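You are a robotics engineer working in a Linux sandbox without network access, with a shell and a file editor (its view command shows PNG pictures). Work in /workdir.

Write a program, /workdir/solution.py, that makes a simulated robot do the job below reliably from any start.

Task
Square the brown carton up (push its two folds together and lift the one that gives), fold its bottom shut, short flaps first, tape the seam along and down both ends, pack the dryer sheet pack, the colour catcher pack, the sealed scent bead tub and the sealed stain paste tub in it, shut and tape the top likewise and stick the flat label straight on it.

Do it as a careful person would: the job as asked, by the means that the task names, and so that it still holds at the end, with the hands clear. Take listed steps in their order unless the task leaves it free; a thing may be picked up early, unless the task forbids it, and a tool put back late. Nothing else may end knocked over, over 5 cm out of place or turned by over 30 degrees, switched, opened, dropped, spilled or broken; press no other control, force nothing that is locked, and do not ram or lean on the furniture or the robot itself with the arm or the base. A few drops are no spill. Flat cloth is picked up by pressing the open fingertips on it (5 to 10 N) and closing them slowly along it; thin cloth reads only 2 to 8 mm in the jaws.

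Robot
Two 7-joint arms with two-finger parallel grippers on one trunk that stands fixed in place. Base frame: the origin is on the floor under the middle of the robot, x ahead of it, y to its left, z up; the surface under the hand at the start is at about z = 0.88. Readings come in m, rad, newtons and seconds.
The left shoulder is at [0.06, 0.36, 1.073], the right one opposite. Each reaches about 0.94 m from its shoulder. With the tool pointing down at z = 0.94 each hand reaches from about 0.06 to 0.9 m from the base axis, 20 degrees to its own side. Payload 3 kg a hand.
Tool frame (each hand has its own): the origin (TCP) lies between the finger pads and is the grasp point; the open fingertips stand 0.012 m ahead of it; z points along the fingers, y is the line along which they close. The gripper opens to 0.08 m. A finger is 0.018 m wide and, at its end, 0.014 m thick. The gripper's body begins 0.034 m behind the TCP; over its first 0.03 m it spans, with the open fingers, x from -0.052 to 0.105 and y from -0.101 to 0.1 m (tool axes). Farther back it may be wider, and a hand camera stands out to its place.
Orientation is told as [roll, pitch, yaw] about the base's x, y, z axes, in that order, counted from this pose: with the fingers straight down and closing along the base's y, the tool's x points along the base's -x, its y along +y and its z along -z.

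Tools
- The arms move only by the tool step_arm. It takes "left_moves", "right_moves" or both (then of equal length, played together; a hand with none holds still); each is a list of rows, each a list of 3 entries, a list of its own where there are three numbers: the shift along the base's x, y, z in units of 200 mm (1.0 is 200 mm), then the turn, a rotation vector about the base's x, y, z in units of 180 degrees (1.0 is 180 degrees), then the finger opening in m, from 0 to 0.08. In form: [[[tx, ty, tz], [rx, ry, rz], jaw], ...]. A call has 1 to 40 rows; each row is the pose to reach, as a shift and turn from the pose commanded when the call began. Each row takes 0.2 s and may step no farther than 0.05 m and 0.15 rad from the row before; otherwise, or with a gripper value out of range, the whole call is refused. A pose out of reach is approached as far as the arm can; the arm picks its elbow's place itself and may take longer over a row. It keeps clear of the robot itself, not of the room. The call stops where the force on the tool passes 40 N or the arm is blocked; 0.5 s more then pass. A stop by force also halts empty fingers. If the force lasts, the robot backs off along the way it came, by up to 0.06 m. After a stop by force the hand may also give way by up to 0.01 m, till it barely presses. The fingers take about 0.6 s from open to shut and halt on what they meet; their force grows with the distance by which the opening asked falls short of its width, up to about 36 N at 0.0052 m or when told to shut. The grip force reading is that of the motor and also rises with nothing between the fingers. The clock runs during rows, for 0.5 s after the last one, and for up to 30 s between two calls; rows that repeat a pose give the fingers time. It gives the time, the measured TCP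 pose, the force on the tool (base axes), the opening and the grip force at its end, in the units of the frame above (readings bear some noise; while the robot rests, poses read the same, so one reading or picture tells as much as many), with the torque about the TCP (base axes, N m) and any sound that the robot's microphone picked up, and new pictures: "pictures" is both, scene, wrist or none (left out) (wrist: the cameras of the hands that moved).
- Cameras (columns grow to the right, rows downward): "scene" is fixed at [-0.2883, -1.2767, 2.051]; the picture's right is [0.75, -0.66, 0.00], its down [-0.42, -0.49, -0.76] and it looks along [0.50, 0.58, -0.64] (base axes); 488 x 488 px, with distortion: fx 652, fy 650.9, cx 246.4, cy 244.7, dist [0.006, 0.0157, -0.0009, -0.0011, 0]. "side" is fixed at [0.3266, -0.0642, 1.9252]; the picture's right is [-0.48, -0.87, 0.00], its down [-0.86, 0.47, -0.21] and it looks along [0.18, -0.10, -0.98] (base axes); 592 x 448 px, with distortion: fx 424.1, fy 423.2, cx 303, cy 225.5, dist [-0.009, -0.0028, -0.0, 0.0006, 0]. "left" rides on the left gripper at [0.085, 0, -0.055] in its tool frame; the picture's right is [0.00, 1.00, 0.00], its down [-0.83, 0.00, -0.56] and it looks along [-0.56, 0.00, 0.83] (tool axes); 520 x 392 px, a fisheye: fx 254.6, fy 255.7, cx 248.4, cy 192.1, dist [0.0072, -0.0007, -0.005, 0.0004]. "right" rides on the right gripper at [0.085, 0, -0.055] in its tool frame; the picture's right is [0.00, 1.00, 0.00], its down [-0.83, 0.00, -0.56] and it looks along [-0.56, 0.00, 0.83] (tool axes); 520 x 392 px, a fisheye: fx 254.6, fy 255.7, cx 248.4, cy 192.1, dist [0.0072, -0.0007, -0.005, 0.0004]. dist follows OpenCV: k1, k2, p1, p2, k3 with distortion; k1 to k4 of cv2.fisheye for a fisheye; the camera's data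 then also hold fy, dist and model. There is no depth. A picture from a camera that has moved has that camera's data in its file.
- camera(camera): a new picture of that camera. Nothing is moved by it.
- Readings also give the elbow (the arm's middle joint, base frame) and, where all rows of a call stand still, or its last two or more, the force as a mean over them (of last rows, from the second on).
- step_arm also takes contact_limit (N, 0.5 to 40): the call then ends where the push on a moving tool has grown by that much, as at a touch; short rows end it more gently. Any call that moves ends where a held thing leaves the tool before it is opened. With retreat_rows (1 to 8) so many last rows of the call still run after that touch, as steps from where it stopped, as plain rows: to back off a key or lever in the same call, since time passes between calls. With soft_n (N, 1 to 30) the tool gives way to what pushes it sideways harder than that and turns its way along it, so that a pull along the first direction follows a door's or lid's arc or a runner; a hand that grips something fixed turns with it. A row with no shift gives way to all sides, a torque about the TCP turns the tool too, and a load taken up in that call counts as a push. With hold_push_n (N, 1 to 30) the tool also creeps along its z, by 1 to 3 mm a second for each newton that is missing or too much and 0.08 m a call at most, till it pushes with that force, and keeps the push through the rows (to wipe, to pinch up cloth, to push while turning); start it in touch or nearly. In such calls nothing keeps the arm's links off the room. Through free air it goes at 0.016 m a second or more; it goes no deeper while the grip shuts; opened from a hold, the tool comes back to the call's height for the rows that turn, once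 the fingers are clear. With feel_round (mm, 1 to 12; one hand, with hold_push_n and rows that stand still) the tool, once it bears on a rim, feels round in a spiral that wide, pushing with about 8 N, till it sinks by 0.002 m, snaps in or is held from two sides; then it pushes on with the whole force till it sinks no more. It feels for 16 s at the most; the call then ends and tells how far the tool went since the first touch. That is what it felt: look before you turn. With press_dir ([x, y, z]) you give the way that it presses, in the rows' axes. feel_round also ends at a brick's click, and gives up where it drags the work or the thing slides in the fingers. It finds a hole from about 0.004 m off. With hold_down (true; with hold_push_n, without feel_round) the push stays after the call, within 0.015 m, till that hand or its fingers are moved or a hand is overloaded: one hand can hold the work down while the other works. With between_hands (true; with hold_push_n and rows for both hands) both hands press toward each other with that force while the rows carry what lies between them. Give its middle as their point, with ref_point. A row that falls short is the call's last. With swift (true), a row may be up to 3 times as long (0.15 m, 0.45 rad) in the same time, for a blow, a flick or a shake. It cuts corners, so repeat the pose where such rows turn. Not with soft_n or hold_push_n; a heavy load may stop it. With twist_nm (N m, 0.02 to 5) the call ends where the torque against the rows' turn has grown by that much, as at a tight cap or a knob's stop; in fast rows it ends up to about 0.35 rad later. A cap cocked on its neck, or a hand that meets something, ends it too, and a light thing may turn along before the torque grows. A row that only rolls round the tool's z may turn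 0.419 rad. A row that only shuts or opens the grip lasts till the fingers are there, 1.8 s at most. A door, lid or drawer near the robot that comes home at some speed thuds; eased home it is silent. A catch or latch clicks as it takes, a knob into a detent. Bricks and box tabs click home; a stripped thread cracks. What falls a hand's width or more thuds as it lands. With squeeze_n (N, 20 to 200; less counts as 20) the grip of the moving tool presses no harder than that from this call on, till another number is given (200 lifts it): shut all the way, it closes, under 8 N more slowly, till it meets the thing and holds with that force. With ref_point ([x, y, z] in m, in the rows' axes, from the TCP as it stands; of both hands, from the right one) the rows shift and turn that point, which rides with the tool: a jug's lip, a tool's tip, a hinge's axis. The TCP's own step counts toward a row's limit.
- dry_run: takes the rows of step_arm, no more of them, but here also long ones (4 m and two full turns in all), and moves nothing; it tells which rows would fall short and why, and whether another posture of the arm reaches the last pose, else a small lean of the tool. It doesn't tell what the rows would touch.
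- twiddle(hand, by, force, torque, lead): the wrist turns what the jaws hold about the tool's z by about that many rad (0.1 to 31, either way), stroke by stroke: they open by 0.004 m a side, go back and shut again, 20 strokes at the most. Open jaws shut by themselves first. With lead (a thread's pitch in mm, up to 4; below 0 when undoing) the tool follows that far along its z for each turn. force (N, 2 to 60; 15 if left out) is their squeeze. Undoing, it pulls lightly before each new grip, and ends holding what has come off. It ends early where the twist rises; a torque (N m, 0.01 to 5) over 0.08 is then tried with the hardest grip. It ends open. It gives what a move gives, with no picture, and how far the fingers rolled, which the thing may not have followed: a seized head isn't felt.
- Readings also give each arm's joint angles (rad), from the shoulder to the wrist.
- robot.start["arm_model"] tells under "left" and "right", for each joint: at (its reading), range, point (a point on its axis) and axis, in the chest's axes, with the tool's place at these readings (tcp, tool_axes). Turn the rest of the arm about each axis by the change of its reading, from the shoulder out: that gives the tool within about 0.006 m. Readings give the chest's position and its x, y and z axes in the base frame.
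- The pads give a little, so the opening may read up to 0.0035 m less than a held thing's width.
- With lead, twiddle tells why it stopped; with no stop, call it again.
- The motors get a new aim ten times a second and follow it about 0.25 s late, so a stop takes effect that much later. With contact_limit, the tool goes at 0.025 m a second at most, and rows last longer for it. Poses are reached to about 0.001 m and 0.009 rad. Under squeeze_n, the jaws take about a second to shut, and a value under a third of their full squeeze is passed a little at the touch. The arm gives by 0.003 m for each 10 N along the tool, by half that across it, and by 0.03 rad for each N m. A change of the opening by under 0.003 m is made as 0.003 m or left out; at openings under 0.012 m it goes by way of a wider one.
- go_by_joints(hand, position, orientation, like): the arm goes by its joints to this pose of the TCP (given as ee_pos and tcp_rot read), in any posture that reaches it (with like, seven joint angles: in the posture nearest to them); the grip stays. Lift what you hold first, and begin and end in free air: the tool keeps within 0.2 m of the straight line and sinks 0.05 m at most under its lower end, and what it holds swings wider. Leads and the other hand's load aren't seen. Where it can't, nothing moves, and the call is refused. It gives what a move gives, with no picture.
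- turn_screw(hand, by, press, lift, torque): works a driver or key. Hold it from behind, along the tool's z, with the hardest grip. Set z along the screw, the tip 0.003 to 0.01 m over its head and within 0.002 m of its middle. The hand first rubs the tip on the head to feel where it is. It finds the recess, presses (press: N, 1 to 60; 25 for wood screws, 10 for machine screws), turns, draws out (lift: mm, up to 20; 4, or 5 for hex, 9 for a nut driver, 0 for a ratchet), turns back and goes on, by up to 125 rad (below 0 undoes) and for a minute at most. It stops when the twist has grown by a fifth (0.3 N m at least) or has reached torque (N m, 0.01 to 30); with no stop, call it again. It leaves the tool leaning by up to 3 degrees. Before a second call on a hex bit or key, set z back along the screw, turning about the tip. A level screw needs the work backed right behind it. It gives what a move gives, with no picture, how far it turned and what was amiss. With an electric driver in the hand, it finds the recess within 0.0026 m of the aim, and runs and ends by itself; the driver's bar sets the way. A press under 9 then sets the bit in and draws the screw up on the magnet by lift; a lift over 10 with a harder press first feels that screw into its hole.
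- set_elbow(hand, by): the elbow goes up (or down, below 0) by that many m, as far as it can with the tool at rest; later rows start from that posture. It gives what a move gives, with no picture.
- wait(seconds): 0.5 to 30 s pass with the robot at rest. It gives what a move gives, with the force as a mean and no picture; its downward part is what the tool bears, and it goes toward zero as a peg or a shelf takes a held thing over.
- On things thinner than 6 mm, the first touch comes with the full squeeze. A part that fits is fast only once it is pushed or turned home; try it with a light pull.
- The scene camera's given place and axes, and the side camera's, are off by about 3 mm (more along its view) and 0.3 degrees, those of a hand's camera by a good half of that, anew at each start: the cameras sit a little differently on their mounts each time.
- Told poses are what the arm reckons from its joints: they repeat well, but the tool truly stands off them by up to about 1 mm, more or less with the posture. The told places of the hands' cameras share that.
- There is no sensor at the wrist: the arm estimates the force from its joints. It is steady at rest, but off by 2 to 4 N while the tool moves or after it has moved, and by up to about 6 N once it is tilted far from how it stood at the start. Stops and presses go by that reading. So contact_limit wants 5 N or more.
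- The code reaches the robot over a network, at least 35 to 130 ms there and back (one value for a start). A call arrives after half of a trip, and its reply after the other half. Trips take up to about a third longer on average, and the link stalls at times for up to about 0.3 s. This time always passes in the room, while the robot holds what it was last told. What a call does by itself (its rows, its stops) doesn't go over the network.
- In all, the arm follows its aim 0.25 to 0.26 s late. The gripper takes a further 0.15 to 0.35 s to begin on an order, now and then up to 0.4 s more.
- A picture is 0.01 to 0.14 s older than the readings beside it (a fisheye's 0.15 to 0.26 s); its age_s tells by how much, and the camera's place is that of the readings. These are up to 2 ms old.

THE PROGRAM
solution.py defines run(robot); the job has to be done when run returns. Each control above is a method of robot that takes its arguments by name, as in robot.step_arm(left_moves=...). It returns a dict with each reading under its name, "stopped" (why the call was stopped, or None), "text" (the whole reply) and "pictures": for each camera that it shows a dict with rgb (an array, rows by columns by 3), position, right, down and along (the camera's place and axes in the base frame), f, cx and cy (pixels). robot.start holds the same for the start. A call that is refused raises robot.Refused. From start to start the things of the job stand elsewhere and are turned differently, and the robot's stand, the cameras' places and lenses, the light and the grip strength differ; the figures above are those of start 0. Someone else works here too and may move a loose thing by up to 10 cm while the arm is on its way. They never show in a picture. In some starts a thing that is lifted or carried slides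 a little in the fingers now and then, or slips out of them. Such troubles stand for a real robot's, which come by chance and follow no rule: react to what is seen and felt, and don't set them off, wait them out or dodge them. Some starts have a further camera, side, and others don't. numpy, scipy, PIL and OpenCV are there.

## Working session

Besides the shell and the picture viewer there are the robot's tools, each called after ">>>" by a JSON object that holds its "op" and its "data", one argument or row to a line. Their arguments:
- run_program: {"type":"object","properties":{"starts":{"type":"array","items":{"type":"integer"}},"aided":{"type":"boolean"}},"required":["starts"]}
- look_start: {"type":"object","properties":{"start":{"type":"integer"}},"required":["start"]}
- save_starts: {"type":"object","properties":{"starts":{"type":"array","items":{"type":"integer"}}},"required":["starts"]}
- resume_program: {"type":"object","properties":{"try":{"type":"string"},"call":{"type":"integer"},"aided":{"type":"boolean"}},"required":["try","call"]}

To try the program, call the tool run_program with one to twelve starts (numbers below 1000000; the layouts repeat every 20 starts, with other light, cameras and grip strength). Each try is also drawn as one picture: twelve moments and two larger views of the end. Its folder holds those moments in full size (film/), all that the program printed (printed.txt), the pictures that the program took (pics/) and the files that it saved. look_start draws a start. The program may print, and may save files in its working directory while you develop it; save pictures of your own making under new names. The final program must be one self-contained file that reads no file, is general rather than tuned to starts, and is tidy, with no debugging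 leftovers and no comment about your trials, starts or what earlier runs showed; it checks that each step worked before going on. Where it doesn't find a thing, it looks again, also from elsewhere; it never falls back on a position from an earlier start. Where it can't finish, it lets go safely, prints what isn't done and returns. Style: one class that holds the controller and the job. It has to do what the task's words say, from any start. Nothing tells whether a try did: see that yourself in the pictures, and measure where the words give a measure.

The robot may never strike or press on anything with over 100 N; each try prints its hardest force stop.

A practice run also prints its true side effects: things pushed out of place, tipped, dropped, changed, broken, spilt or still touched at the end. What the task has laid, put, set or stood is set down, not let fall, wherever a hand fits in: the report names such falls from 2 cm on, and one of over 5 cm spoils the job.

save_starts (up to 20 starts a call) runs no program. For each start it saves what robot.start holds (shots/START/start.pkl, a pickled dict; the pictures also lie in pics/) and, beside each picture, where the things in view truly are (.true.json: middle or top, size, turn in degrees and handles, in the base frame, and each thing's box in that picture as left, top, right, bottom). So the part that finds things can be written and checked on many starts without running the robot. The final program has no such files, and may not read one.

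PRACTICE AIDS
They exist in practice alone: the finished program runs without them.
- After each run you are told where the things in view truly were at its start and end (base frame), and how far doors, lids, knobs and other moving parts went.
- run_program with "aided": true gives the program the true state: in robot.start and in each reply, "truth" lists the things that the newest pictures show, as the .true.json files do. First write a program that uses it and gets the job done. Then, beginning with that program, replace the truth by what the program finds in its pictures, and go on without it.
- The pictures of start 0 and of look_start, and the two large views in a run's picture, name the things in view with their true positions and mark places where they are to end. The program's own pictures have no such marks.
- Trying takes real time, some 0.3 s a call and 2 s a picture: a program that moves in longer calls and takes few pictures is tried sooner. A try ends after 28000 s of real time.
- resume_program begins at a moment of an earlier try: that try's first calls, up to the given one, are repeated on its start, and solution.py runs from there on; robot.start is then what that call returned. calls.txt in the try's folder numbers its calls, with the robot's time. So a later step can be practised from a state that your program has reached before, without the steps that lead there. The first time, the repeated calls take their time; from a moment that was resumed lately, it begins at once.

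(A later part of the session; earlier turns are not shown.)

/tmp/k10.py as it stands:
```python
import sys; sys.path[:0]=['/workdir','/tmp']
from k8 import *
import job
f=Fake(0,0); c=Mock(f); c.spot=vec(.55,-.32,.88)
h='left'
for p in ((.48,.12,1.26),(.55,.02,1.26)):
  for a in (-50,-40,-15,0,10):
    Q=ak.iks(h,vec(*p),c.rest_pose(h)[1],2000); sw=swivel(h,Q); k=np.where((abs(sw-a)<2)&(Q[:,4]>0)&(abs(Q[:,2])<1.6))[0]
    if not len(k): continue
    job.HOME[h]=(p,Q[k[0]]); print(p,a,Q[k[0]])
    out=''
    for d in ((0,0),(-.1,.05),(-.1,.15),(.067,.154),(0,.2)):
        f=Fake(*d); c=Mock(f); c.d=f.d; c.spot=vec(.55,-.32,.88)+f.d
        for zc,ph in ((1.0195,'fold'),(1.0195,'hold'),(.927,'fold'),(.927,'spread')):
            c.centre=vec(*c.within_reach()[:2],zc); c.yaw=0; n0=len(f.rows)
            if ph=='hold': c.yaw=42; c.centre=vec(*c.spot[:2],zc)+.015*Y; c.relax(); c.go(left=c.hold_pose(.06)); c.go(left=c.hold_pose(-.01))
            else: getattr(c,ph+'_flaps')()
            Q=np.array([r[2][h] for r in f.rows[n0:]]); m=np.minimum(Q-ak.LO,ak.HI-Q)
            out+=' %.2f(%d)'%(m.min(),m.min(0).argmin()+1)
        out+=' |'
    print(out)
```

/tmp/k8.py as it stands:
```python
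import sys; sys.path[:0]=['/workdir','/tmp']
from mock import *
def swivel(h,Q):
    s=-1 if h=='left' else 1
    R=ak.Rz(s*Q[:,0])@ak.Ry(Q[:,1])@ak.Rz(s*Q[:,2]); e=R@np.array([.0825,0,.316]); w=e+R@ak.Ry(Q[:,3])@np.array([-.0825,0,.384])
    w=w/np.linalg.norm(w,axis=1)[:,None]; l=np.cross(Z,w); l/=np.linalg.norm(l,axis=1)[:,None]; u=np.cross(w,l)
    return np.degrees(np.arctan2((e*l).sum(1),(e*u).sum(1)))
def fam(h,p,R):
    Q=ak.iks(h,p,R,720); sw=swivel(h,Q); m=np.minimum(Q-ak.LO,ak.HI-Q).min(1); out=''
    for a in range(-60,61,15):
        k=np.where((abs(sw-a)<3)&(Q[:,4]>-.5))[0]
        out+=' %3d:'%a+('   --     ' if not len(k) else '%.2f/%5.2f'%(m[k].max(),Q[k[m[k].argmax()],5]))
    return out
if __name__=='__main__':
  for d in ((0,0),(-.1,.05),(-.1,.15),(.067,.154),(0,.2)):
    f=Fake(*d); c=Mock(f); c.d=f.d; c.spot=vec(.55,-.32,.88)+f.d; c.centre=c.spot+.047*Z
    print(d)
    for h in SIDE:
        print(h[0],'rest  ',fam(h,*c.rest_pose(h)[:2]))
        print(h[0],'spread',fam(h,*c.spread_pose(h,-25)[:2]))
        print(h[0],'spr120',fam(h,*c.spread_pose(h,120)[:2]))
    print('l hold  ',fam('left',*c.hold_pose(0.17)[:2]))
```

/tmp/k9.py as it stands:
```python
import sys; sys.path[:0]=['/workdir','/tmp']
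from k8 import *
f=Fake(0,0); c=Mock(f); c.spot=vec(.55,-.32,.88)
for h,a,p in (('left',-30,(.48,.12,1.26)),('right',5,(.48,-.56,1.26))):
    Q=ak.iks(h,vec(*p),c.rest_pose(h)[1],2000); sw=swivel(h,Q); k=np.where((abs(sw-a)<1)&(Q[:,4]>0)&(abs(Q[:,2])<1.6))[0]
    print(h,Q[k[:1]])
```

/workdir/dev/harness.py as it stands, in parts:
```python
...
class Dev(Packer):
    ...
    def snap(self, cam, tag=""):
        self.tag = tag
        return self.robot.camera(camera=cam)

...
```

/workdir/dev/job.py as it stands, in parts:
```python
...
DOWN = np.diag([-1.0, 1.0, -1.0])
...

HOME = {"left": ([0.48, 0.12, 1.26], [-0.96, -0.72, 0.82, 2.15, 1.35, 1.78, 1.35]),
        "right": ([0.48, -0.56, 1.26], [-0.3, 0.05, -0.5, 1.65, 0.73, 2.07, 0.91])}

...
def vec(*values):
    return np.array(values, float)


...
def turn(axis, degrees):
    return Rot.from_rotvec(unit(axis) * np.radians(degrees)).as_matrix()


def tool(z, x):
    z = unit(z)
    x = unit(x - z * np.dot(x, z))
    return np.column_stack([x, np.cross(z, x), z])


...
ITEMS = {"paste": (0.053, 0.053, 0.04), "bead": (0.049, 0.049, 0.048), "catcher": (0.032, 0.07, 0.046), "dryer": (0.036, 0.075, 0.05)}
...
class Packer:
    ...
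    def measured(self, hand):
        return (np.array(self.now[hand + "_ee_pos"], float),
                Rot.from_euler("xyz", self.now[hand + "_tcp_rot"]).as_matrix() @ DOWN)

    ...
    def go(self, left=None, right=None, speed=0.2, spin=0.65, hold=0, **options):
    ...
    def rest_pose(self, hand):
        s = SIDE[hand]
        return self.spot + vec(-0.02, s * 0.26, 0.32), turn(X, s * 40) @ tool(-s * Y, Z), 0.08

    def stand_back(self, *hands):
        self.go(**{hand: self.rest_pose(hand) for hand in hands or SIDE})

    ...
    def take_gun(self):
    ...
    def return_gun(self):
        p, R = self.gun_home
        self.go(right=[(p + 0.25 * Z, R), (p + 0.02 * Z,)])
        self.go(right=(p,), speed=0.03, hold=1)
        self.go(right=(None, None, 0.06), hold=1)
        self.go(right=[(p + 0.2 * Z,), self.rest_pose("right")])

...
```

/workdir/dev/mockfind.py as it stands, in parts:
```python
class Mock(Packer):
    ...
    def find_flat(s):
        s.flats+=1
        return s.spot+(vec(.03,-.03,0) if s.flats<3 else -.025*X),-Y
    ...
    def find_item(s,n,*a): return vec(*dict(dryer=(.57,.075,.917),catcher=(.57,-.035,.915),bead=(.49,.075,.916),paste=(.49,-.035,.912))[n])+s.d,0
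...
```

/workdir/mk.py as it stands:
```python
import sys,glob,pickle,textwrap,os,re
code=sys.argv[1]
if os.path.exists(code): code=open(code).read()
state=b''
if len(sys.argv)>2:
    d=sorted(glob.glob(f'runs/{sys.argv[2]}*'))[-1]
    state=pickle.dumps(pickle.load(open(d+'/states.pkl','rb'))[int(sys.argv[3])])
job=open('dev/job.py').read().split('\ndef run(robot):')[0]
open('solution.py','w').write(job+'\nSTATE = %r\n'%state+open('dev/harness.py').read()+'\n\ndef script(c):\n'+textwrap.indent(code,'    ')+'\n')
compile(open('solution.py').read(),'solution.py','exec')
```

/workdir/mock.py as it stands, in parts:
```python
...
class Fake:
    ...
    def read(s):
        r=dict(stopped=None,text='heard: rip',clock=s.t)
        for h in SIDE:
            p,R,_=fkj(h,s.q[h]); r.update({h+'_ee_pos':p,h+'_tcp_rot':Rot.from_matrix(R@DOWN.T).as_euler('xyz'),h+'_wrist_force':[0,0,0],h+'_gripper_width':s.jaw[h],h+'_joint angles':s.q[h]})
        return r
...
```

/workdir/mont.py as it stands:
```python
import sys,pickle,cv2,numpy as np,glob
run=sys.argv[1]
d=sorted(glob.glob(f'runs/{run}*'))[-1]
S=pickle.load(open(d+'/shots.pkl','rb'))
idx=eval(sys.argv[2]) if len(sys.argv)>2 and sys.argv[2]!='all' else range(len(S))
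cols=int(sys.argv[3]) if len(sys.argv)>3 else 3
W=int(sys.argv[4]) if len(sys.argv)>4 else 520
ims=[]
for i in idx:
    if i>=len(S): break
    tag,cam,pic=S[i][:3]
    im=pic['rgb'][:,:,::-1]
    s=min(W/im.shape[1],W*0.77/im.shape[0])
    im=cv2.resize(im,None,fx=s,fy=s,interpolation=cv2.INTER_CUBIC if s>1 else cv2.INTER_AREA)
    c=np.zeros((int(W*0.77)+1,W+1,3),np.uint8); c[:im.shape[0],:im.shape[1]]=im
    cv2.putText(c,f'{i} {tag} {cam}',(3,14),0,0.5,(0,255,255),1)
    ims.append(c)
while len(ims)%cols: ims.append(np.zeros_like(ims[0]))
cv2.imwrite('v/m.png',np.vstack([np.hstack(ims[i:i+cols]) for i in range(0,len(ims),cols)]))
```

>>> {"op": "resume_program", "data": {
  "try": "062_start9",
  "call": 325,
  "aided": true
}}

```text
start 9: the program ran to its end; ended at 897 s after 78 calls; force stops 0; side effects: none; picture: runs/063_start9/film.png
truly, at the start (base frame, m): brown carton middle [0.608, -0.086, 0.882], turned -85.0 degrees; dryer sheet pack middle [0.637, 0.229, 0.917], turned -90.0 degrees; brown carton inside top [0.568, -0.089, 0.976], turned -85.0 degrees; colour catcher pack middle [0.636, 0.119, 0.915], turned -90.0 degrees; sealed scent bead tub middle [0.557, 0.229, 0.916], turned -90.0 degrees; sealed stain paste tub middle [0.556, 0.119, 0.912], turned -90.0 degrees; flat label middle [0.757, 0.173, 0.967], turned -90.0 degrees; supplies work board middle [0.682, 0.174, 0.886], turned -90.0 degrees; brown carton back bottom flap middle [0.531, -0.278, 0.892], turned to 0.0 degrees (shut 90.0, open 0.0); brown carton right bottom flap middle [0.536, -0.29, 0.885], turned to -0.0 degrees (shut 90.0, open 0.0); brown carton back wall middle [0.623, -0.27, 0.892], turned to 178.0 degrees (shut 90.0, open 0.0); brown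 carton left bottom flap middle [0.518, -0.081, 0.889], turned to 0.0 degrees (shut 90.0, open 0.0); brown carton front bottom flap middle [0.516, -0.094, 0.882], turned to 0.0 degrees (shut 90.0, open 0.0); label feeder middle [0.783, 0.173, 0.929], turned -90.0 degrees; brown carton right wall middle [0.625, -0.283, 0.885], turned to 2.0 degrees (shut 90.0, open 0.0); brown carton left wall middle [0.607, -0.073, 0.889], turned to 2.0 degrees (shut 90.0, open 0.0)
truly, at the end (base frame, m): brown carton middle [0.603, -0.059, 0.927], turned -11.0 degrees; dryer sheet pack middle [0.613, -0.196, 0.912], turned -101.0 degrees; brown carton inside top [0.585, -0.151, 0.888], turned -11.0 degrees; colour catcher pack middle [0.541, -0.182, 0.91], turned 79.0 degrees; sealed scent bead tub middle [0.635, -0.122, 0.911], turned 49.0 degrees; sealed stain paste tub middle [0.552, -0.106, 0.907], turned -73.0 degrees; flat label middle [0.597, -0.106, 0.975], turned -102.0 degrees; brown carton right top flap middle [0.644, -0.163, 0.969], turned to 90.0 degrees (shut 90.0, open 0.0); brown carton front top flap middle [0.594, -0.105, 0.973], turned to 90.2 degrees (shut 90.0, open 0.0); brown carton back top flap middle [0.576, -0.198, 0.973], turned to 90.2 degrees (shut 90.0, open 0.0); brown carton right wall middle [0.69, -0.172, 0.927], turned to 89.8 degrees (shut 90.0, open 0.0); brown carton left top flap middle [0.526, -0.14, 0.969], turned to 89.9 degrees (shut 90.0, open 0.0); brown carton left wall middle [0.48, -0.131, 0.927], turned to 89.8 degrees (shut 90.0, open 0.0); brown carton back wall middle [0.567, -0.244, 0.927], turned to 90.2 degrees (shut 90.0, open 0.0); brown carton front bottom flap middle [0.594, -0.105, 0.882], turned to 90.0 degrees (shut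 90.0, open 0.0); brown carton back bottom flap middle [0.576, -0.198, 0.882], turned to 90.0 degrees (shut 90.0, open 0.0)
truly, parts that move: brown carton back bottom flap turns from 90 (shut) to 0 (open) degrees: 0 at the start, 0 to 90.3 on the way, 90 at the end; brown carton right bottom flap turns from 90 (shut) to 0 (open) degrees: -0 at the start, -0 to 90 on the way, 89.7 at the end; brown carton back wall turns from 90 (shut) to 0 (open) degrees: 178 at the start, 46.5 to 178 on the way, 90.2 at the end; brown carton left bottom flap turns from 90 (shut) to 0 (open) degrees: 0 at the start, 0 to 90.1 on the way, 89.7 at the end; brown carton front bottom flap turns from 90 (shut) to 0 (open) degrees: 0 at the start, 0 to 90.3 on the way, 90 at the end; brown carton right wall turns from 90 (shut) to 0 (open) degrees: 2 at the start, 2 to 133.5 on the way, 89.8 at the end; brown carton left wall turns from 90 (shut) to 0 (open) degrees: 2 at the start, 2 to 133.5 on the way, 89.8 at the end; brown carton back top flap turns from 90 (shut) to 0 (open) degrees: 0 at the start, -1.6 to 90.3 on the way, 90.2 at the end
90 ft=90 lB=90 lt=90 rt=90 F [ 2. -0. 20.] [-2.  0. -4.] err [ 1  2 10] [ 0  0 -1] gun [45. 18.  1.] 0.022
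[355] by wall [0.687, -0.086, 0.927] -46.0 90 a=89.8 bt=90 fB=90 ft=90 lB=90 lt=90 rt=90 F [ 2. -1. 20.] [-1. -0. -1.] err [ 1  2 10] [0 0 0] gun [46. 18.  1.] 0.022
[355]  t=779.8
     l p=[ 0.5958 -0.1215  0.989 ] F=[1.6, -1.0, 20.4] T=[0.08, 0.06, -0.08] w=0.0794 q=[-1.63 -0.74  2.08  1.79  1.68  1.06  1.34]
     r p=[ 0.8066 -0.3456  1.0509] F=[-1.4, -0.2, -0.6] T=[-0.44, 0.2, 0.2] w=0.0220 q=[-0.    0.52 -0.2   1.72  1.79  1.14  1.55]
   [356] heard: rip, snap, rip
[356] wall None None None a=0.0  F [ 2. -1. 21.] [ 2. -4. -3.] err [ 1  2 10] [ 1 -3 -1]
   [357] heard: rip, rip
[358] lid [0.687, -0.086, 0.927] -46.0 90 a=89.8 bt=90 fB=90 ft=90 lB=90 lt=90 rt=90 F [ 2. -1. 20.] [ 1. -1.  7.] err [ 1  2 10] [0 0 1] gun [45. 17.  1.] 0.022
   [360] heard: rip, rip
[360] top None None None a=0.0  F [ 1. -0. -2.] [-0. -2. 10.] err [0 1 0] [0 0 1]
[360]  t=794.9
     l p=[0.5966 0.0952 1.2004] F=[1.2, -0.2, -1.5] T=[-0.06, -0.16, -0.1] w=0.0794 q=[-1.28 -0.22  1.41  1.92  1.13  1.34  1.37]
     r p=[ 0.6402 -0.1736  1.163 ] F=[-0.4, -2.3, 9.8] T=[0.08, 0.68, 0.36] w=0.0220 q=[ 0.26 -0.13 -0.02  2.26  1.98  0.62  1.12]
   [361] heard: snap
[367] shut [0.687, -0.086, 0.927] -46.0 90 a=89.8 bt=90 ft=90 lt=90 rt=90 F [ 2. -1. -0.] [-0.  0.  1.] err [0 1 0] [ 0 -1 -1] gun [280.  71. -60.] 0.0801
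[370] pressed None None None a=0.0  F [ 1. -1. -0.] [-4. -1. 10.] err [-1  1  0] [1 0 6]
[377] shut [0.603, -0.059, 0.927] -11.0 90 a=89.8 bt=90 ft=90 lt=90 rt=90 F [ 0. -1.  0.] [-1. -2.  1.] err [0 1 0] [-2 -1  0] gun [281.  71. -62.] 0.0801
[378]  t=847.1
     l p=[0.6569 0.174  1.1202] F=[2.0, 0.7, 0.8] T=[-0.3, 0.34, -0.11] w=0.0794 q=[ 0.21 -0.02  0.02  2.19 -1.47  0.18  0.03]
     r p=[ 0.5953 -0.4274  1.2002] F=[-0.3, -0.6, -0.7] T=[-0.08, 0.09, -0.02] w=0.0801 q=[-0.15  0.08 -0.28  1.75  0.8   1.71  1.09]
    label [0.757, 0.173, 0.967] -90.0 [ 0.3514 -0.1069 -0.0073]
[383] pinched [0.603, -0.059, 0.927] -11.0 90 a=89.8 bt=90 fB=90 ft=90 rt=90 F [4. 1. 7.] [-1. -0. -0.] err [2 0 7] [-2 -2  0] gun [280.  72. -62.] 0.0801
[389] shut [0.603, -0.059, 0.927] -11.0 90 a=89.8 bt=90 fB=90 ft=90 lB=90 lt=90 rt=90 F [ 4. -1.  1.] [ 0. -1. -0.] err [ 0 -1  0] [-2 -2  0]
[402] shut [0.603, -0.059, 0.927] -11.0 90 a=89.8 bB=90 bt=90 fB=90 ft=90 lt=90 rt=90 F [2. 1. 1.] [ 0. -0.  0.] err [0 0 0] [-1 -1  0]
    label [0.597, -0.106, 0.975] -102.0 [ 0.047  -0.0031  0.0007]
```

View /workdir/runs/063_start9/film.png

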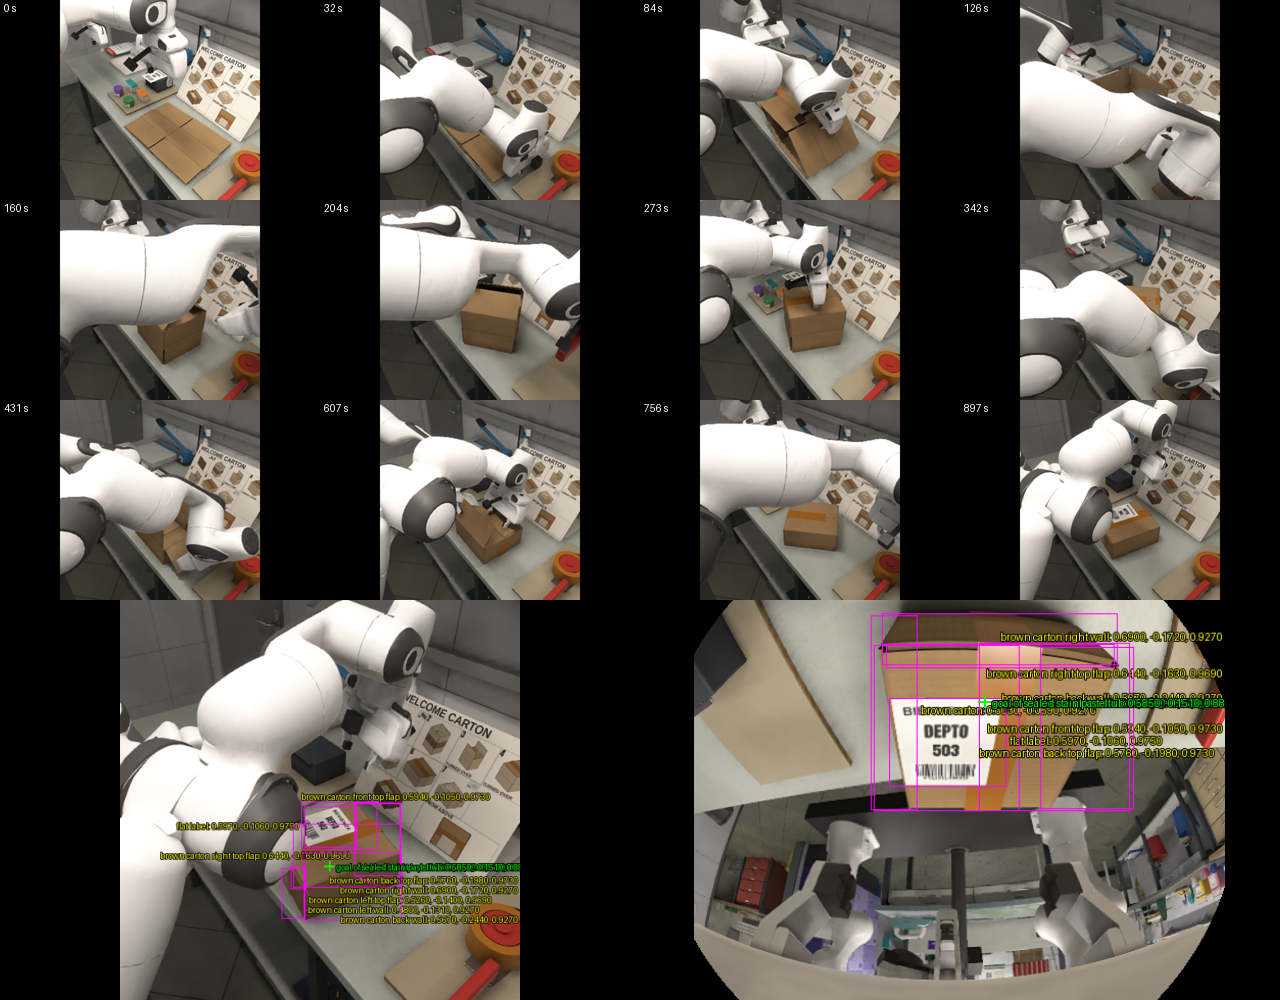

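```bash
cd /workdir && python3 - <<'E'
import pickle
for r in ('062','063'):
    S=pickle.load(open(f'/workdir/runs/{r}_start9/shots.pkl','rb'))
    print(r,' '.join(f'{i}:{s[0]}/{s[1][0]}' for i,s in enumerate(S) if s[1]!='scene'))
E
```

```text
062 0:flat/l 1:flat/r 2:flat/l 3:flat/r 4:flat/l 5:flat/r 9:let down/r 11:forked/r 13:arc/r 15:arc/r 17:arc/r 18:left away/l 19:overbent/l 20:back/l 21:lying/l 22:lying/r 24:open/l 25:open/r 28:pinch/r 31:ajar/l 32:ajar/r 33:ajar/l 34:ajar/r 35:gun/r 36:gun/r 37:held/l 39:by wall/l 40:by wall/r 41:lid/l 42:shut/l 43:shut/r 44:shut/l 45:shut/r 46:gun/r 47:gun/r 48:held/l 50:by wall/l 51:by wall/r 52:lid/l 53:shut/l 54:shut/r 55:shut/l 56:shut/r 58:open/l 59:open/r 60:spread/l 61:spread/r 63:paste/r 64:paste/r 65:carried/r 66:packed/r 68:bead/l 69:bead/l 70:carried/l 71:packed/l 73:catcher/r 74:catcher/r 75:carried/r 76:packed/r 78:dryer/l 79:dryer/l 80:carried/l 81:packed/l 82:spread/l 83:spread/r 84:open/l 85:open/r 88:pinch/r 91:ajar/l 92:ajar/r 93:ajar/l 94:ajar/r 95:gun/r 96:gun/r 97:held/l 99:by wall/l 100:by wall/r 101:lid/l 102:shut/l 103:shut/r
063 0:shut/l 1:shut/r 2:gun/r 3:gun/r 4:held/l 6:by wall/l 7:by wall/r 8:lid/l 9:shut/l 10:shut/r 11:shut/l 12:shut/r 13:label/l 14:pinched/l 15:shut/r 16:shut/r 17:label/l
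```

```bash
cd /workdir; cp dev/job.py dev/job_063.py; python3 mont.py 062 "[0,1,3,21,22,24,25,31,32,33,34,35,36,37,39,41]" 4 480
```

```text
(no output)
```

View /workdir/v/m.png

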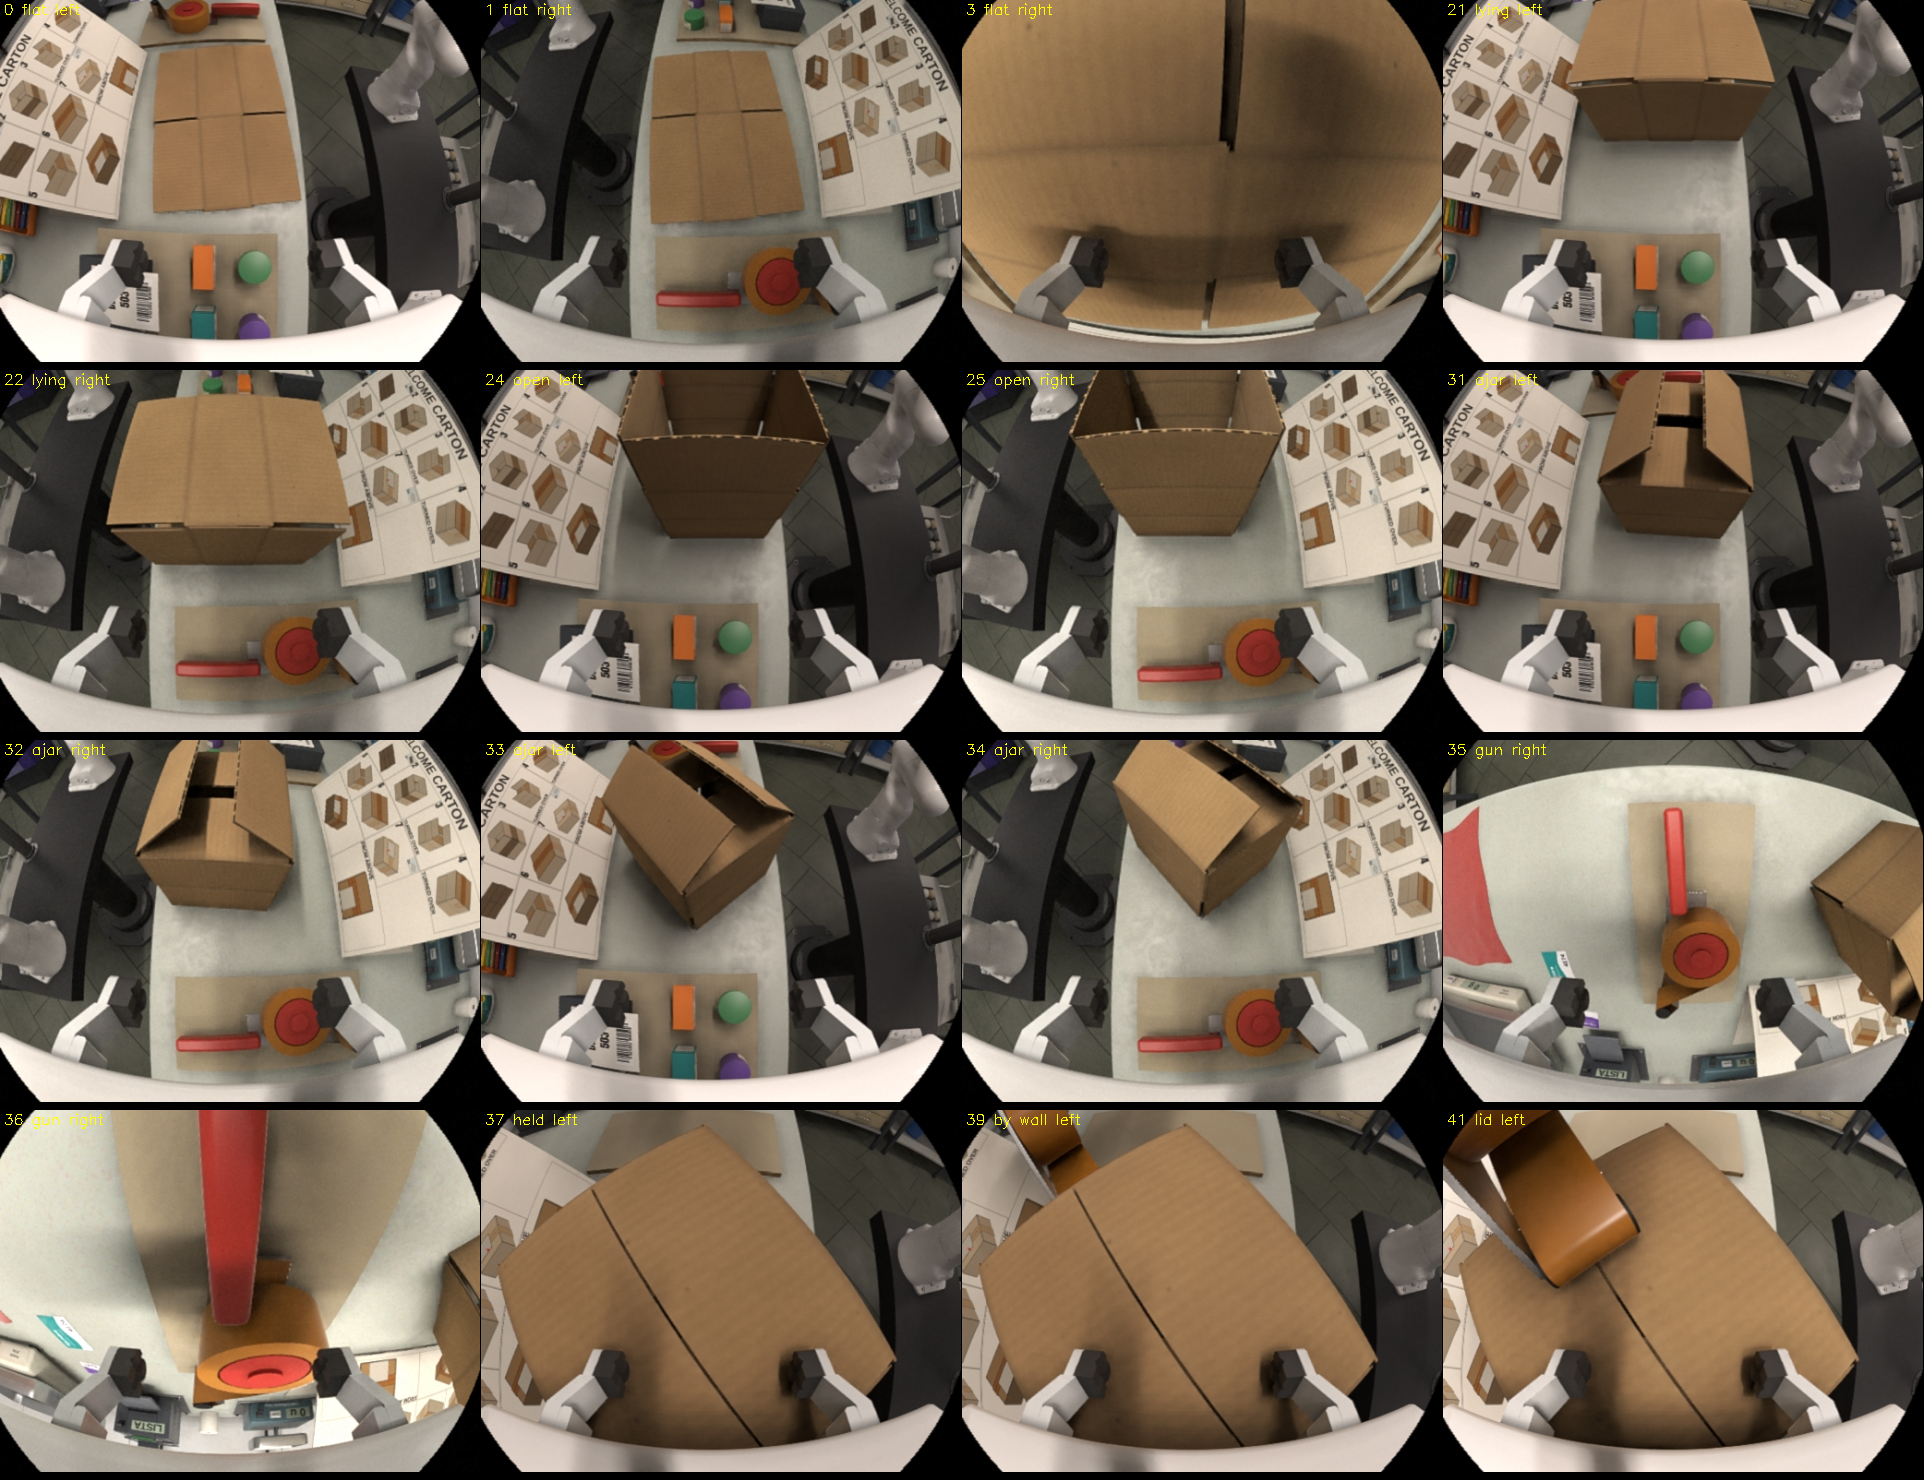

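```bash
cd /workdir && sed -i 's/turn(X, s \* 40) @ tool(-s \* Y, Z), 0.08/turn(X, s * 28) @ tool(-s * Y, Z), 0.08/' dev/job.py && sed -i "s/('left',-30,/('left',-40,/" /tmp/k9.py && python3 /tmp/k9.py; sed -i 's/for p in ((.48,.12,1.26),(.55,.02,1.26)):/for p in ((.48,.12,1.26),):/; s/for a in (-50,-40,-15,0,10)/for a in (-55,-48,-40,-32)/' /tmp/k10.py; python3 /tmp/k10.py
```

```text
left [[-0.97 -0.72  0.81  2.24  1.52  1.83  1.3 ]]
right [[-0.05  0.12 -0.81  1.64  0.88  2.21  0.92]]
(0.48, 0.12, 1.26) -55 [-1.21 -0.91  0.89  2.24  1.68  2.06  1.3 ]
 0.18(7) 0.17(7) 0.22(5) 0.27(7) | 0.17(7) 0.22(7) 0.19(5) 0.34(7) | 0.20(7) 0.38(7) 0.25(4) 0.39(2) | 0.32(7) 0.46(7) 0.51(7) 0.56(2) | 0.31(7) 0.53(7) 0.44(4) 0.54(2) |
(0.48, 0.12, 1.26) -48 [-1.13 -0.83  0.87  2.24  1.62  1.97  1.3 ]
 0.21(7) 0.19(7) 0.27(5) 0.28(7) | 0.21(7) 0.25(7) 0.24(5) 0.36(7) | 0.23(7) 0.40(7) 0.26(4) 0.49(2) | 0.36(7) 0.47(7) 0.54(7) 0.57(7) | 0.34(7) 0.55(7) 0.45(4) 0.65(7) |
(0.48, 0.12, 1.26) -40 [-0.97 -0.72  0.81  2.24  1.52  1.83  1.3 ]
 0.26(7) 0.22(7) 0.34(5) 0.30(7) | 0.28(7) 0.28(7) 0.33(5) 0.38(7) | 0.27(7) 0.43(7) 0.27(4) 0.55(7) | 0.40(7) 0.49(7) 0.57(7) 0.56(7) | 0.38(7) 0.56(7) 0.46(4) 0.65(7) |
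(0.48, 0.12, 1.26) -32 [-0.86 -0.64  0.75  2.24  1.47  1.74  1.3 ]
 0.29(7) 0.23(7) 0.38(5) 0.30(7) | 0.32(7) 0.30(7) 0.39(5) 0.39(7) | 0.31(7) 0.45(7) 0.28(4) 0.55(7) | 0.43(7) 0.06(7) 0.63(7) 0.07(7) | 0.40(7) 0.56(7) 0.47(4) 0.62(7) |
```

```bash
cd /workdir && python3 - <<'E'
s=open('dev/job.py').read()
s=s.replace("[-0.96, -0.72, 0.82, 2.15, 1.35, 1.78, 1.35]","[-1.05, -0.78, 0.84, 2.24, 1.57, 1.9, 1.3]").replace("[-0.3, 0.05, -0.5, 1.65, 0.73, 2.07, 0.91]","[-0.3, 0.1, -0.55, 1.64, 0.88, 2.2, 0.92]")
open('dev/job.py','w').write(s)
E
cat > /tmp/collect.py <<'E'
c.strict = False
if not hasattr(c, "spot"):
    for k, o in (("dryer sheet pack", (.02, .395)), ("sealed stain paste tub", (-.06, .285))):
        if k in c.truth:
            c.spot = vec(*(vec(*c.truth[k]["centre"][:2]) - o), 0.88)
def inhand(hand, name):
    T = {t["name"]: t for t in c.snap(hand, "carry " + name).get("truth", [])}
    t = [t for k, t in T.items() if name in k]
    p, R = c.measured(hand)
    print("   in hand", name, [(np.round(1000 * R.T @ (vec(*t["centre"]) - p)), t["yaw"], t["tilt"]) for t in t], c.now[hand + "_gripper_width"], c.now[hand + "_grip_force"])
c.stand_back()
c.find_flat()
c.go(left=(c.spot + vec(0, 0.34, 0.24), turn(Y, 15) @ DOWN))
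c.snap("left", "supplies")
c.take_gun()
inhand("right", "gun")
p, R = c.aim["right"]
c.go(right=[(p + vec(0, 0.1, 0.05), turn(Z, 55) @ tool(X - Z, Y + Z / 2))], hold=10)
inhand("right", "gun")
c.return_gun()
for name in ITEMS:
    hand, s = "left", 1
    middle, yaw = c.find_item(name, hand)
    width, length, height = ITEMS[name]
    flat = length > width
    grip = max(height - 0.006, 0.045 * flat)
    c.go(left=(vec(*middle[:2], 1.1), turn(Z, -90 if flat else -60) @ DOWN, 0.08))
    for up in (0.06, 0.03):
        middle, yaw = c.find_item(name, hand)
        R = turn(Z, (yaw + 180) % 180 - 180 if flat else -60) @ DOWN
        p = middle + (grip - height / 2) * Z
        c.go(left=(p + up * Z, R))
    c.find_item(name, hand)
    c.go(left=(p, None, width + 0.022), speed=0.05, hold=1)
    c.go(left=(None, None, 0.0), hold=2, squeeze_n=20)
    c.go(left=(p + 0.1 * Z,))
    inhand("left", name)
    c.go(left=[(p + vec(0, -0.2, 0.13),), (p + 0.1 * Z,)])
    inhand("left", name)
    c.go(left=(p + 0.03 * Z,))
    c.go(left=(p + 0.002 * Z,), speed=0.03)
    c.go(left=(None, None, width + 0.02), hold=2)
    c.go(left=(p + 0.15 * Z, None, 0.08))
E
grep -n "yaw - 90 \* s" dev/job.py; python3 mk.py /tmp/collect.py
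```

```text
436:        self.go(**{hand: (vec(*middle[:2], high + 0.04), turn(Z, yaw - 90 * s if flat else -60 * s) @ DOWN, 0.08)})
439:            R = turn(Z, yaw - 90 * s if flat else -60 * s) @ DOWN
```

```bash
cd /workdir && sed -i 's/(yaw + 180) % 180 - 180 if flat/yaw - 90 if flat/' /tmp/collect.py && python3 mk.py /tmp/collect.py
```

```text
(no output)
```

>>> {"op": "run_program", "data": {
  "starts": [0,1,2,3,4,5,6,7,8,10,12,13],
  "aided": true
}}

```text
start 0: the program ran to its end; ended at 112 s after 89 calls; force stops 0; side effects: none; picture: runs/064_start0/film.png
truly, at the start (base frame, m): brown carton middle [0.586, -0.267, 0.882], turned -86.0 degrees; dryer sheet pack middle [0.57, 0.075, 0.917], turned -90.0 degrees; brown carton inside top [0.547, -0.27, 0.976], turned -86.0 degrees; colour catcher pack middle [0.57, -0.035, 0.915], turned -90.0 degrees; sealed scent bead tub middle [0.49, 0.075, 0.916], turned -90.0 degrees; sealed stain paste tub middle [0.49, -0.035, 0.912], turned -90.0 degrees; flat label middle [0.69, 0.02, 0.967], turned -90.0 degrees; supplies work board middle [0.615, 0.02, 0.886], turned -90.0 degrees; brown carton back bottom flap middle [0.506, -0.458, 0.892], turned to 0.0 degrees (shut 90.0, open 0.0); brown carton left bottom flap middle [0.497, -0.261, 0.889], turned to 0.0 degrees (shut 90.0, open 0.0); brown carton front bottom flap middle [0.494, -0.274, 0.882], turned to 0.0 degrees (shut 90.0, open 0.0); brown carton right bottom flap middle [0.511, -0.47, 0.885], turned to -0.0 degrees (shut 90.0, open 0.0); label feeder middle [0.716, 0.02, 0.929], turned -90.0 degrees; brown carton back wall middle [0.599, -0.452, 0.892], turned to 178.0 degrees (shut 90.0, open 0.0); brown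 carton left wall middle [0.585, -0.255, 0.889], turned to 2.0 degrees (shut 90.0, open 0.0); brown carton right wall middle [0.6, -0.465, 0.885], turned to 2.0 degrees (shut 90.0, open 0.0)
truly, at the end (base frame, m): dryer sheet pack middle [0.57, 0.076, 0.917], turned -90.0 degrees; brown carton inside top [0.547, -0.27, 0.976], turned -86.0 degrees; colour catcher pack middle [0.57, -0.035, 0.915], turned -90.0 degrees; sealed scent bead tub middle [0.491, 0.076, 0.916], turned -90.0 degrees; sealed stain paste tub middle [0.491, -0.034, 0.912], turned -90.0 degrees; flat label middle [0.69, 0.02, 0.967], turned -90.0 degrees; supplies work board middle [0.615, 0.02, 0.886], turned -90.0 degrees; label feeder middle [0.716, 0.02, 0.929], turned -90.0 degrees; red tape gun middle [0.596, -0.658, 0.921], turned -4.0 degrees; brown carton back bottom flap middle [0.506, -0.458, 0.892], turned to 0.0 degrees (shut 90.0, open 0.0); tape gun work board middle [0.602, -0.66, 0.886], turned -94.0 degrees; brown carton right bottom flap middle [0.511, -0.47, 0.885], turned to -0.0 degrees (shut 90.0, open 0.0); brown carton back wall middle [0.599, -0.452, 0.892], turned to 178.0 degrees (shut 90.0, open 0.0); brown carton right wall middle [0.6, -0.465, 0.885], turned to 2.0 degrees (shut 90.0, open 0.0); brown carton back top flap middle [0.691, -0.445, 0.892], turned to 0.0 degrees (shut 90.0, open 0.0); brown carton right top flap middle [0.688, -0.458, 0.885], turned to -0.0 degrees (shut 90.0, open 0.0)
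truly, parts that move: brown carton back bottom flap turns from 90 (shut) to 0 (open) degrees: 0 at the start, 0 to 0 on the way, 0 at the end; brown carton left bottom flap turns from 90 (shut) to 0 (open) degrees: 0 at the start, 0 to 0 on the way, 0 at the end; brown carton front bottom flap turns from 90 (shut) to 0 (open) degrees: 0 at the start, 0 to 0 on the way, 0 at the end; brown carton right bottom flap turns from 90 (shut) to 0 (open) degrees: -0 at the start, -0 to -0 on the way, -0 at the end; brown carton back wall turns from 90 (shut) to 0 (open) degrees: 178 at the start, 178 to 178 on the way, 178 at the end; brown carton left wall turns from 90 (shut) to 0 (open) degrees: 2 at the start, 2 to 2 on the way, 2 at the end; brown carton right wall turns from 90 (shut) to 0 (open) degrees: 2 at the start, 2 to 2 on the way, 2 at the end; brown carton back top flap turns from 90 (shut) to 0 (open) degrees: 0 at the start, 0 to 0 on the way, 0 at the end
[3] flat None None None a=2.0  F [-1. -1. -1.] [0. 0. 3.] err [0 1 0] [0 0 0] gun [290.  66.   7.] 0.08
    gun [0.596, -0.659, 0.921] -4.0 0
    gun [0.596, -0.659, 0.921] -4.0 0
   in hand gun [(array([-44.,  19.,  12.]), -4.0, 0), (array([ 17.,  18., 289.]), -94.0, 0)] 0.0218 35.5
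   in hand gun [(array([-43.,  18.,  12.]), -39.0, 51), (array([-178., -220.,  206.]), -94.0, 0)] 0.0218 36.0
    paste [0.49, -0.035, 0.912] -90.0 0
    paste [0.49, -0.035, 0.912] -90.0 0
    paste [0.49, -0.035, 0.912] -90.0 0
    paste [0.49, -0.035, 0.912] -90.0 0
   in hand paste [(array([-1.,  0., 14.]), -90.0, 0)] 0.0519 17.2
   in hand paste [(array([ 0.,  1., 14.]), -90.0, 0)] 0.0519 17.4
    bead [0.49, 0.075, 0.916] -90.0 0
    bead [0.49, 0.075, 0.916] -90.0 0
    bead [0.49, 0.075, 0.916] -90.0 0
    bead [0.49, 0.075, 0.916] -90.0 0
   in hand bead [(array([-0.,  1., 18.]), -90.0, 0)] 0.048 17.3
   in hand bead [(array([-0.,  1., 17.]), -90.0, 0)] 0.048 17.7
    catcher [0.57, -0.035, 0.915] -90.0 0
    catcher [0.57, -0.035, 0.915] -90.0 0
    catcher [0.57, -0.035, 0.915] -90.0 0
    catcher [0.57, -0.035, 0.915] -90.0 0
   in hand catcher [(array([ 0., -1., 21.]), -90.0, 1)] 0.0308 17.5
   [67] left hand out of reach, approached as far as the arm can: row 6 (row 6: the arm is stretched; short by 0.007 m and 0.0 rad)
   in hand catcher [(array([ 0., -0., 22.]), -90.0, 1)] 0.0308 17.4
    dryer [0.57, 0.075, 0.917] -90.0 0
    dryer [0.57, 0.075, 0.917] -90.0 0
    dryer [0.57, 0.075, 0.917] -90.0 0
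    dryer [0.57, 0.075, 0.917] -90.0 0
   in hand dryer [(array([ 1.,  0., 20.]), -90.0, 0)] 0.0347 20.7
   in hand dryer [(array([ 1., -0., 20.]), -90.0, 0)] 0.0347 20.6

start 1: the program ran to its end; ended at 115 s after 89 calls; force stops 0; side effects: none; picture: runs/064_start1/film.png
truly, at the start (base frame, m): brown carton middle [0.474, -0.219, 0.882], turned -95.0 degrees; dryer sheet pack middle [0.47, 0.125, 0.917], turned -90.0 degrees; brown carton inside top [0.435, -0.215, 0.976], turned -95.0 degrees; colour catcher pack middle [0.47, 0.015, 0.915], turned -90.0 degrees; sealed scent bead tub middle [0.39, 0.125, 0.916], turned -90.0 degrees; sealed stain paste tub middle [0.39, 0.015, 0.912], turned -90.0 degrees; flat label middle [0.59, 0.07, 0.967], turned -90.0 degrees; label feeder middle [0.616, 0.07, 0.929], turned -90.0 degrees; carton leaflet middle [0.756, -0.266, 1.013], turned -90.0 degrees; brown carton back top flap middle [0.55, -0.411, 0.892], turned to 0.0 degrees (shut 90.0, open 0.0); brown carton right top flap middle [0.545, -0.423, 0.885], turned to -0.0 degrees (shut 90.0, open 0.0); brown carton left top flap middle [0.564, -0.214, 0.889], turned to 0.0 degrees (shut 90.0, open 0.0); brown carton front top flap middle [0.566, -0.227, 0.882], turned to 0.0 degrees (shut 90.0, open 0.0); supplies work board middle [0.515, 0.07, 0.886], turned -90.0 degrees; brown carton back wall middle [0.458, -0.403, 0.892], turned to 178.0 degrees (shut 90.0, open 0.0); brown carton right wall middle [0.457, -0.416, 0.885], turned to 2.0 degrees (shut 90.0, open 0.0)
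truly, at the end (base frame, m): dryer sheet pack middle [0.47, 0.125, 0.917], turned -90.0 degrees; brown carton inside top [0.435, -0.215, 0.976], turned -95.0 degrees; colour catcher pack middle [0.502, 0.028, 0.908], turned -88.0 degrees; sealed scent bead tub middle [0.39, 0.124, 0.916], turned -90.0 degrees; sealed stain paste tub middle [0.39, 0.015, 0.912], turned -90.0 degrees; flat label middle [0.59, 0.07, 0.967], turned -90.0 degrees; supplies work board middle [0.515, 0.07, 0.886], turned -90.0 degrees; label feeder middle [0.616, 0.07, 0.929], turned -90.0 degrees; red tape gun middle [0.519, -0.605, 0.921], turned -3.0 degrees; brown carton back wall middle [0.458, -0.403, 0.892], turned to 178.0 degrees (shut 90.0, open 0.0); tape gun work board middle [0.525, -0.605, 0.886], turned -93.0 degrees; brown carton back bottom flap middle [0.366, -0.395, 0.892], turned to 0.0 degrees (shut 90.0, open 0.0); brown carton right bottom flap middle [0.368, -0.408, 0.885], turned to -0.0 degrees (shut 90.0, open 0.0); brown carton back top flap middle [0.55, -0.411, 0.892], turned to 0.0 degrees (shut 90.0, open 0.0); brown carton left wall middle [0.475, -0.206, 0.889], turned to 2.0 degrees (shut 90.0, open 0.0); brown carton left bottom flap middle [0.387, -0.198, 0.889], turned to 0.0 degrees (shut 90.0, open 0.0)
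truly, parts that move: brown carton back top flap turns from 90 (shut) to 0 (open) degrees: 0 at the start, 0 to 0 on the way, 0 at the end; brown carton right top flap turns from 90 (shut) to 0 (open) degrees: -0 at the start, -0 to -0 on the way, -0 at the end; brown carton left top flap turns from 90 (shut) to 0 (open) degrees: 0 at the start, 0 to 0 on the way, 0 at the end; brown carton front top flap turns from 90 (shut) to 0 (open) degrees: 0 at the start, 0 to 0 on the way, 0 at the end; brown carton back wall turns from 90 (shut) to 0 (open) degrees: 178 at the start, 178 to 178 on the way, 178 at the end; brown carton right wall turns from 90 (shut) to 0 (open) degrees: 2 at the start, 2 to 2 on the way, 2 at the end; brown carton back bottom flap turns from 90 (shut) to 0 (open) degrees: 0 at the start, 0 to 0 on the way, 0 at the end; brown carton right bottom flap turns from 90 (shut) to 0 (open) degrees: -0 at the start, -0 to -0 on the way, -0 at the end
[3] flat None None None a=2.0  F [-0.  1. -0.] [-3. -2. -4.] err [1 0 0] [0 0 0] gun [288.  89.   4.] 0.0802
    gun [0.519, -0.604, 0.921] -3.0 0
    gun [0.519, -0.604, 0.921] -3.0 0
   in hand gun [(array([-44.,  17.,  11.]), -3.0, 0), (array([ 18.,  17., 289.]), -93.0, 0)] 0.022 35.6
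   in hand gun [(array([-44.,  18.,  11.]), -39.0, 51), (array([-176., -219.,  208.]), -93.0, 0)] 0.022 35.3
    paste [0.39, 0.015, 0.912] -90.0 0
    paste [0.39, 0.015, 0.912] -90.0 0
    paste [0.39, 0.015, 0.912] -90.0 0
    paste [0.39, 0.015, 0.912] -90.0 0
   in hand paste [(array([ 0., -1., 14.]), -90.0, 0)] 0.0521 17.1
   in hand paste [(array([ 0., -0., 14.]), -90.0, 0)] 0.0521 16.7
    bead [0.39, 0.125, 0.916] -90.0 0
    bead [0.39, 0.125, 0.916] -90.0 0
    bead [0.39, 0.125, 0.916] -90.0 0
    bead [0.39, 0.125, 0.916] -90.0 0
   in hand bead [(array([ 0.,  0., 18.]), -90.0, 0)] 0.0479 20.3
   in hand bead [(array([ 0., -1., 18.]), -90.0, 0)] 0.0479 20.6
    catcher [0.47, 0.015, 0.915] -90.0 0
    catcher [0.47, 0.015, 0.915] -90.0 0
    catcher [0.47, 0.015, 0.915] -90.0 0
    catcher [0.527, 0.026, 0.915] -101.0 0
   in hand catcher [(array([ 12.,  32., 129.]), -88.0, 90)] 0.0 27.1
   in hand catcher [(array([ 13.,  32., 129.]), -88.0, 90)] 0.0 27.1
    dryer [0.47, 0.125, 0.917] -90.0 0
    dryer [0.47, 0.125, 0.917] -90.0 0
    dryer [0.47, 0.125, 0.917] -90.0 0
    dryer [0.47, 0.125, 0.917] -90.0 0
   in hand dryer [(array([-0., -1., 20.]), -90.0, 0)] 0.035 20.4
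   in hand dryer [(array([ 0., -0., 20.]), -90.0, 0)] 0.035 20.1

start 2: the program ran to its end; ended at 108 s after 89 calls; force stops 0; side effects: none; picture: runs/064_start2/film.png
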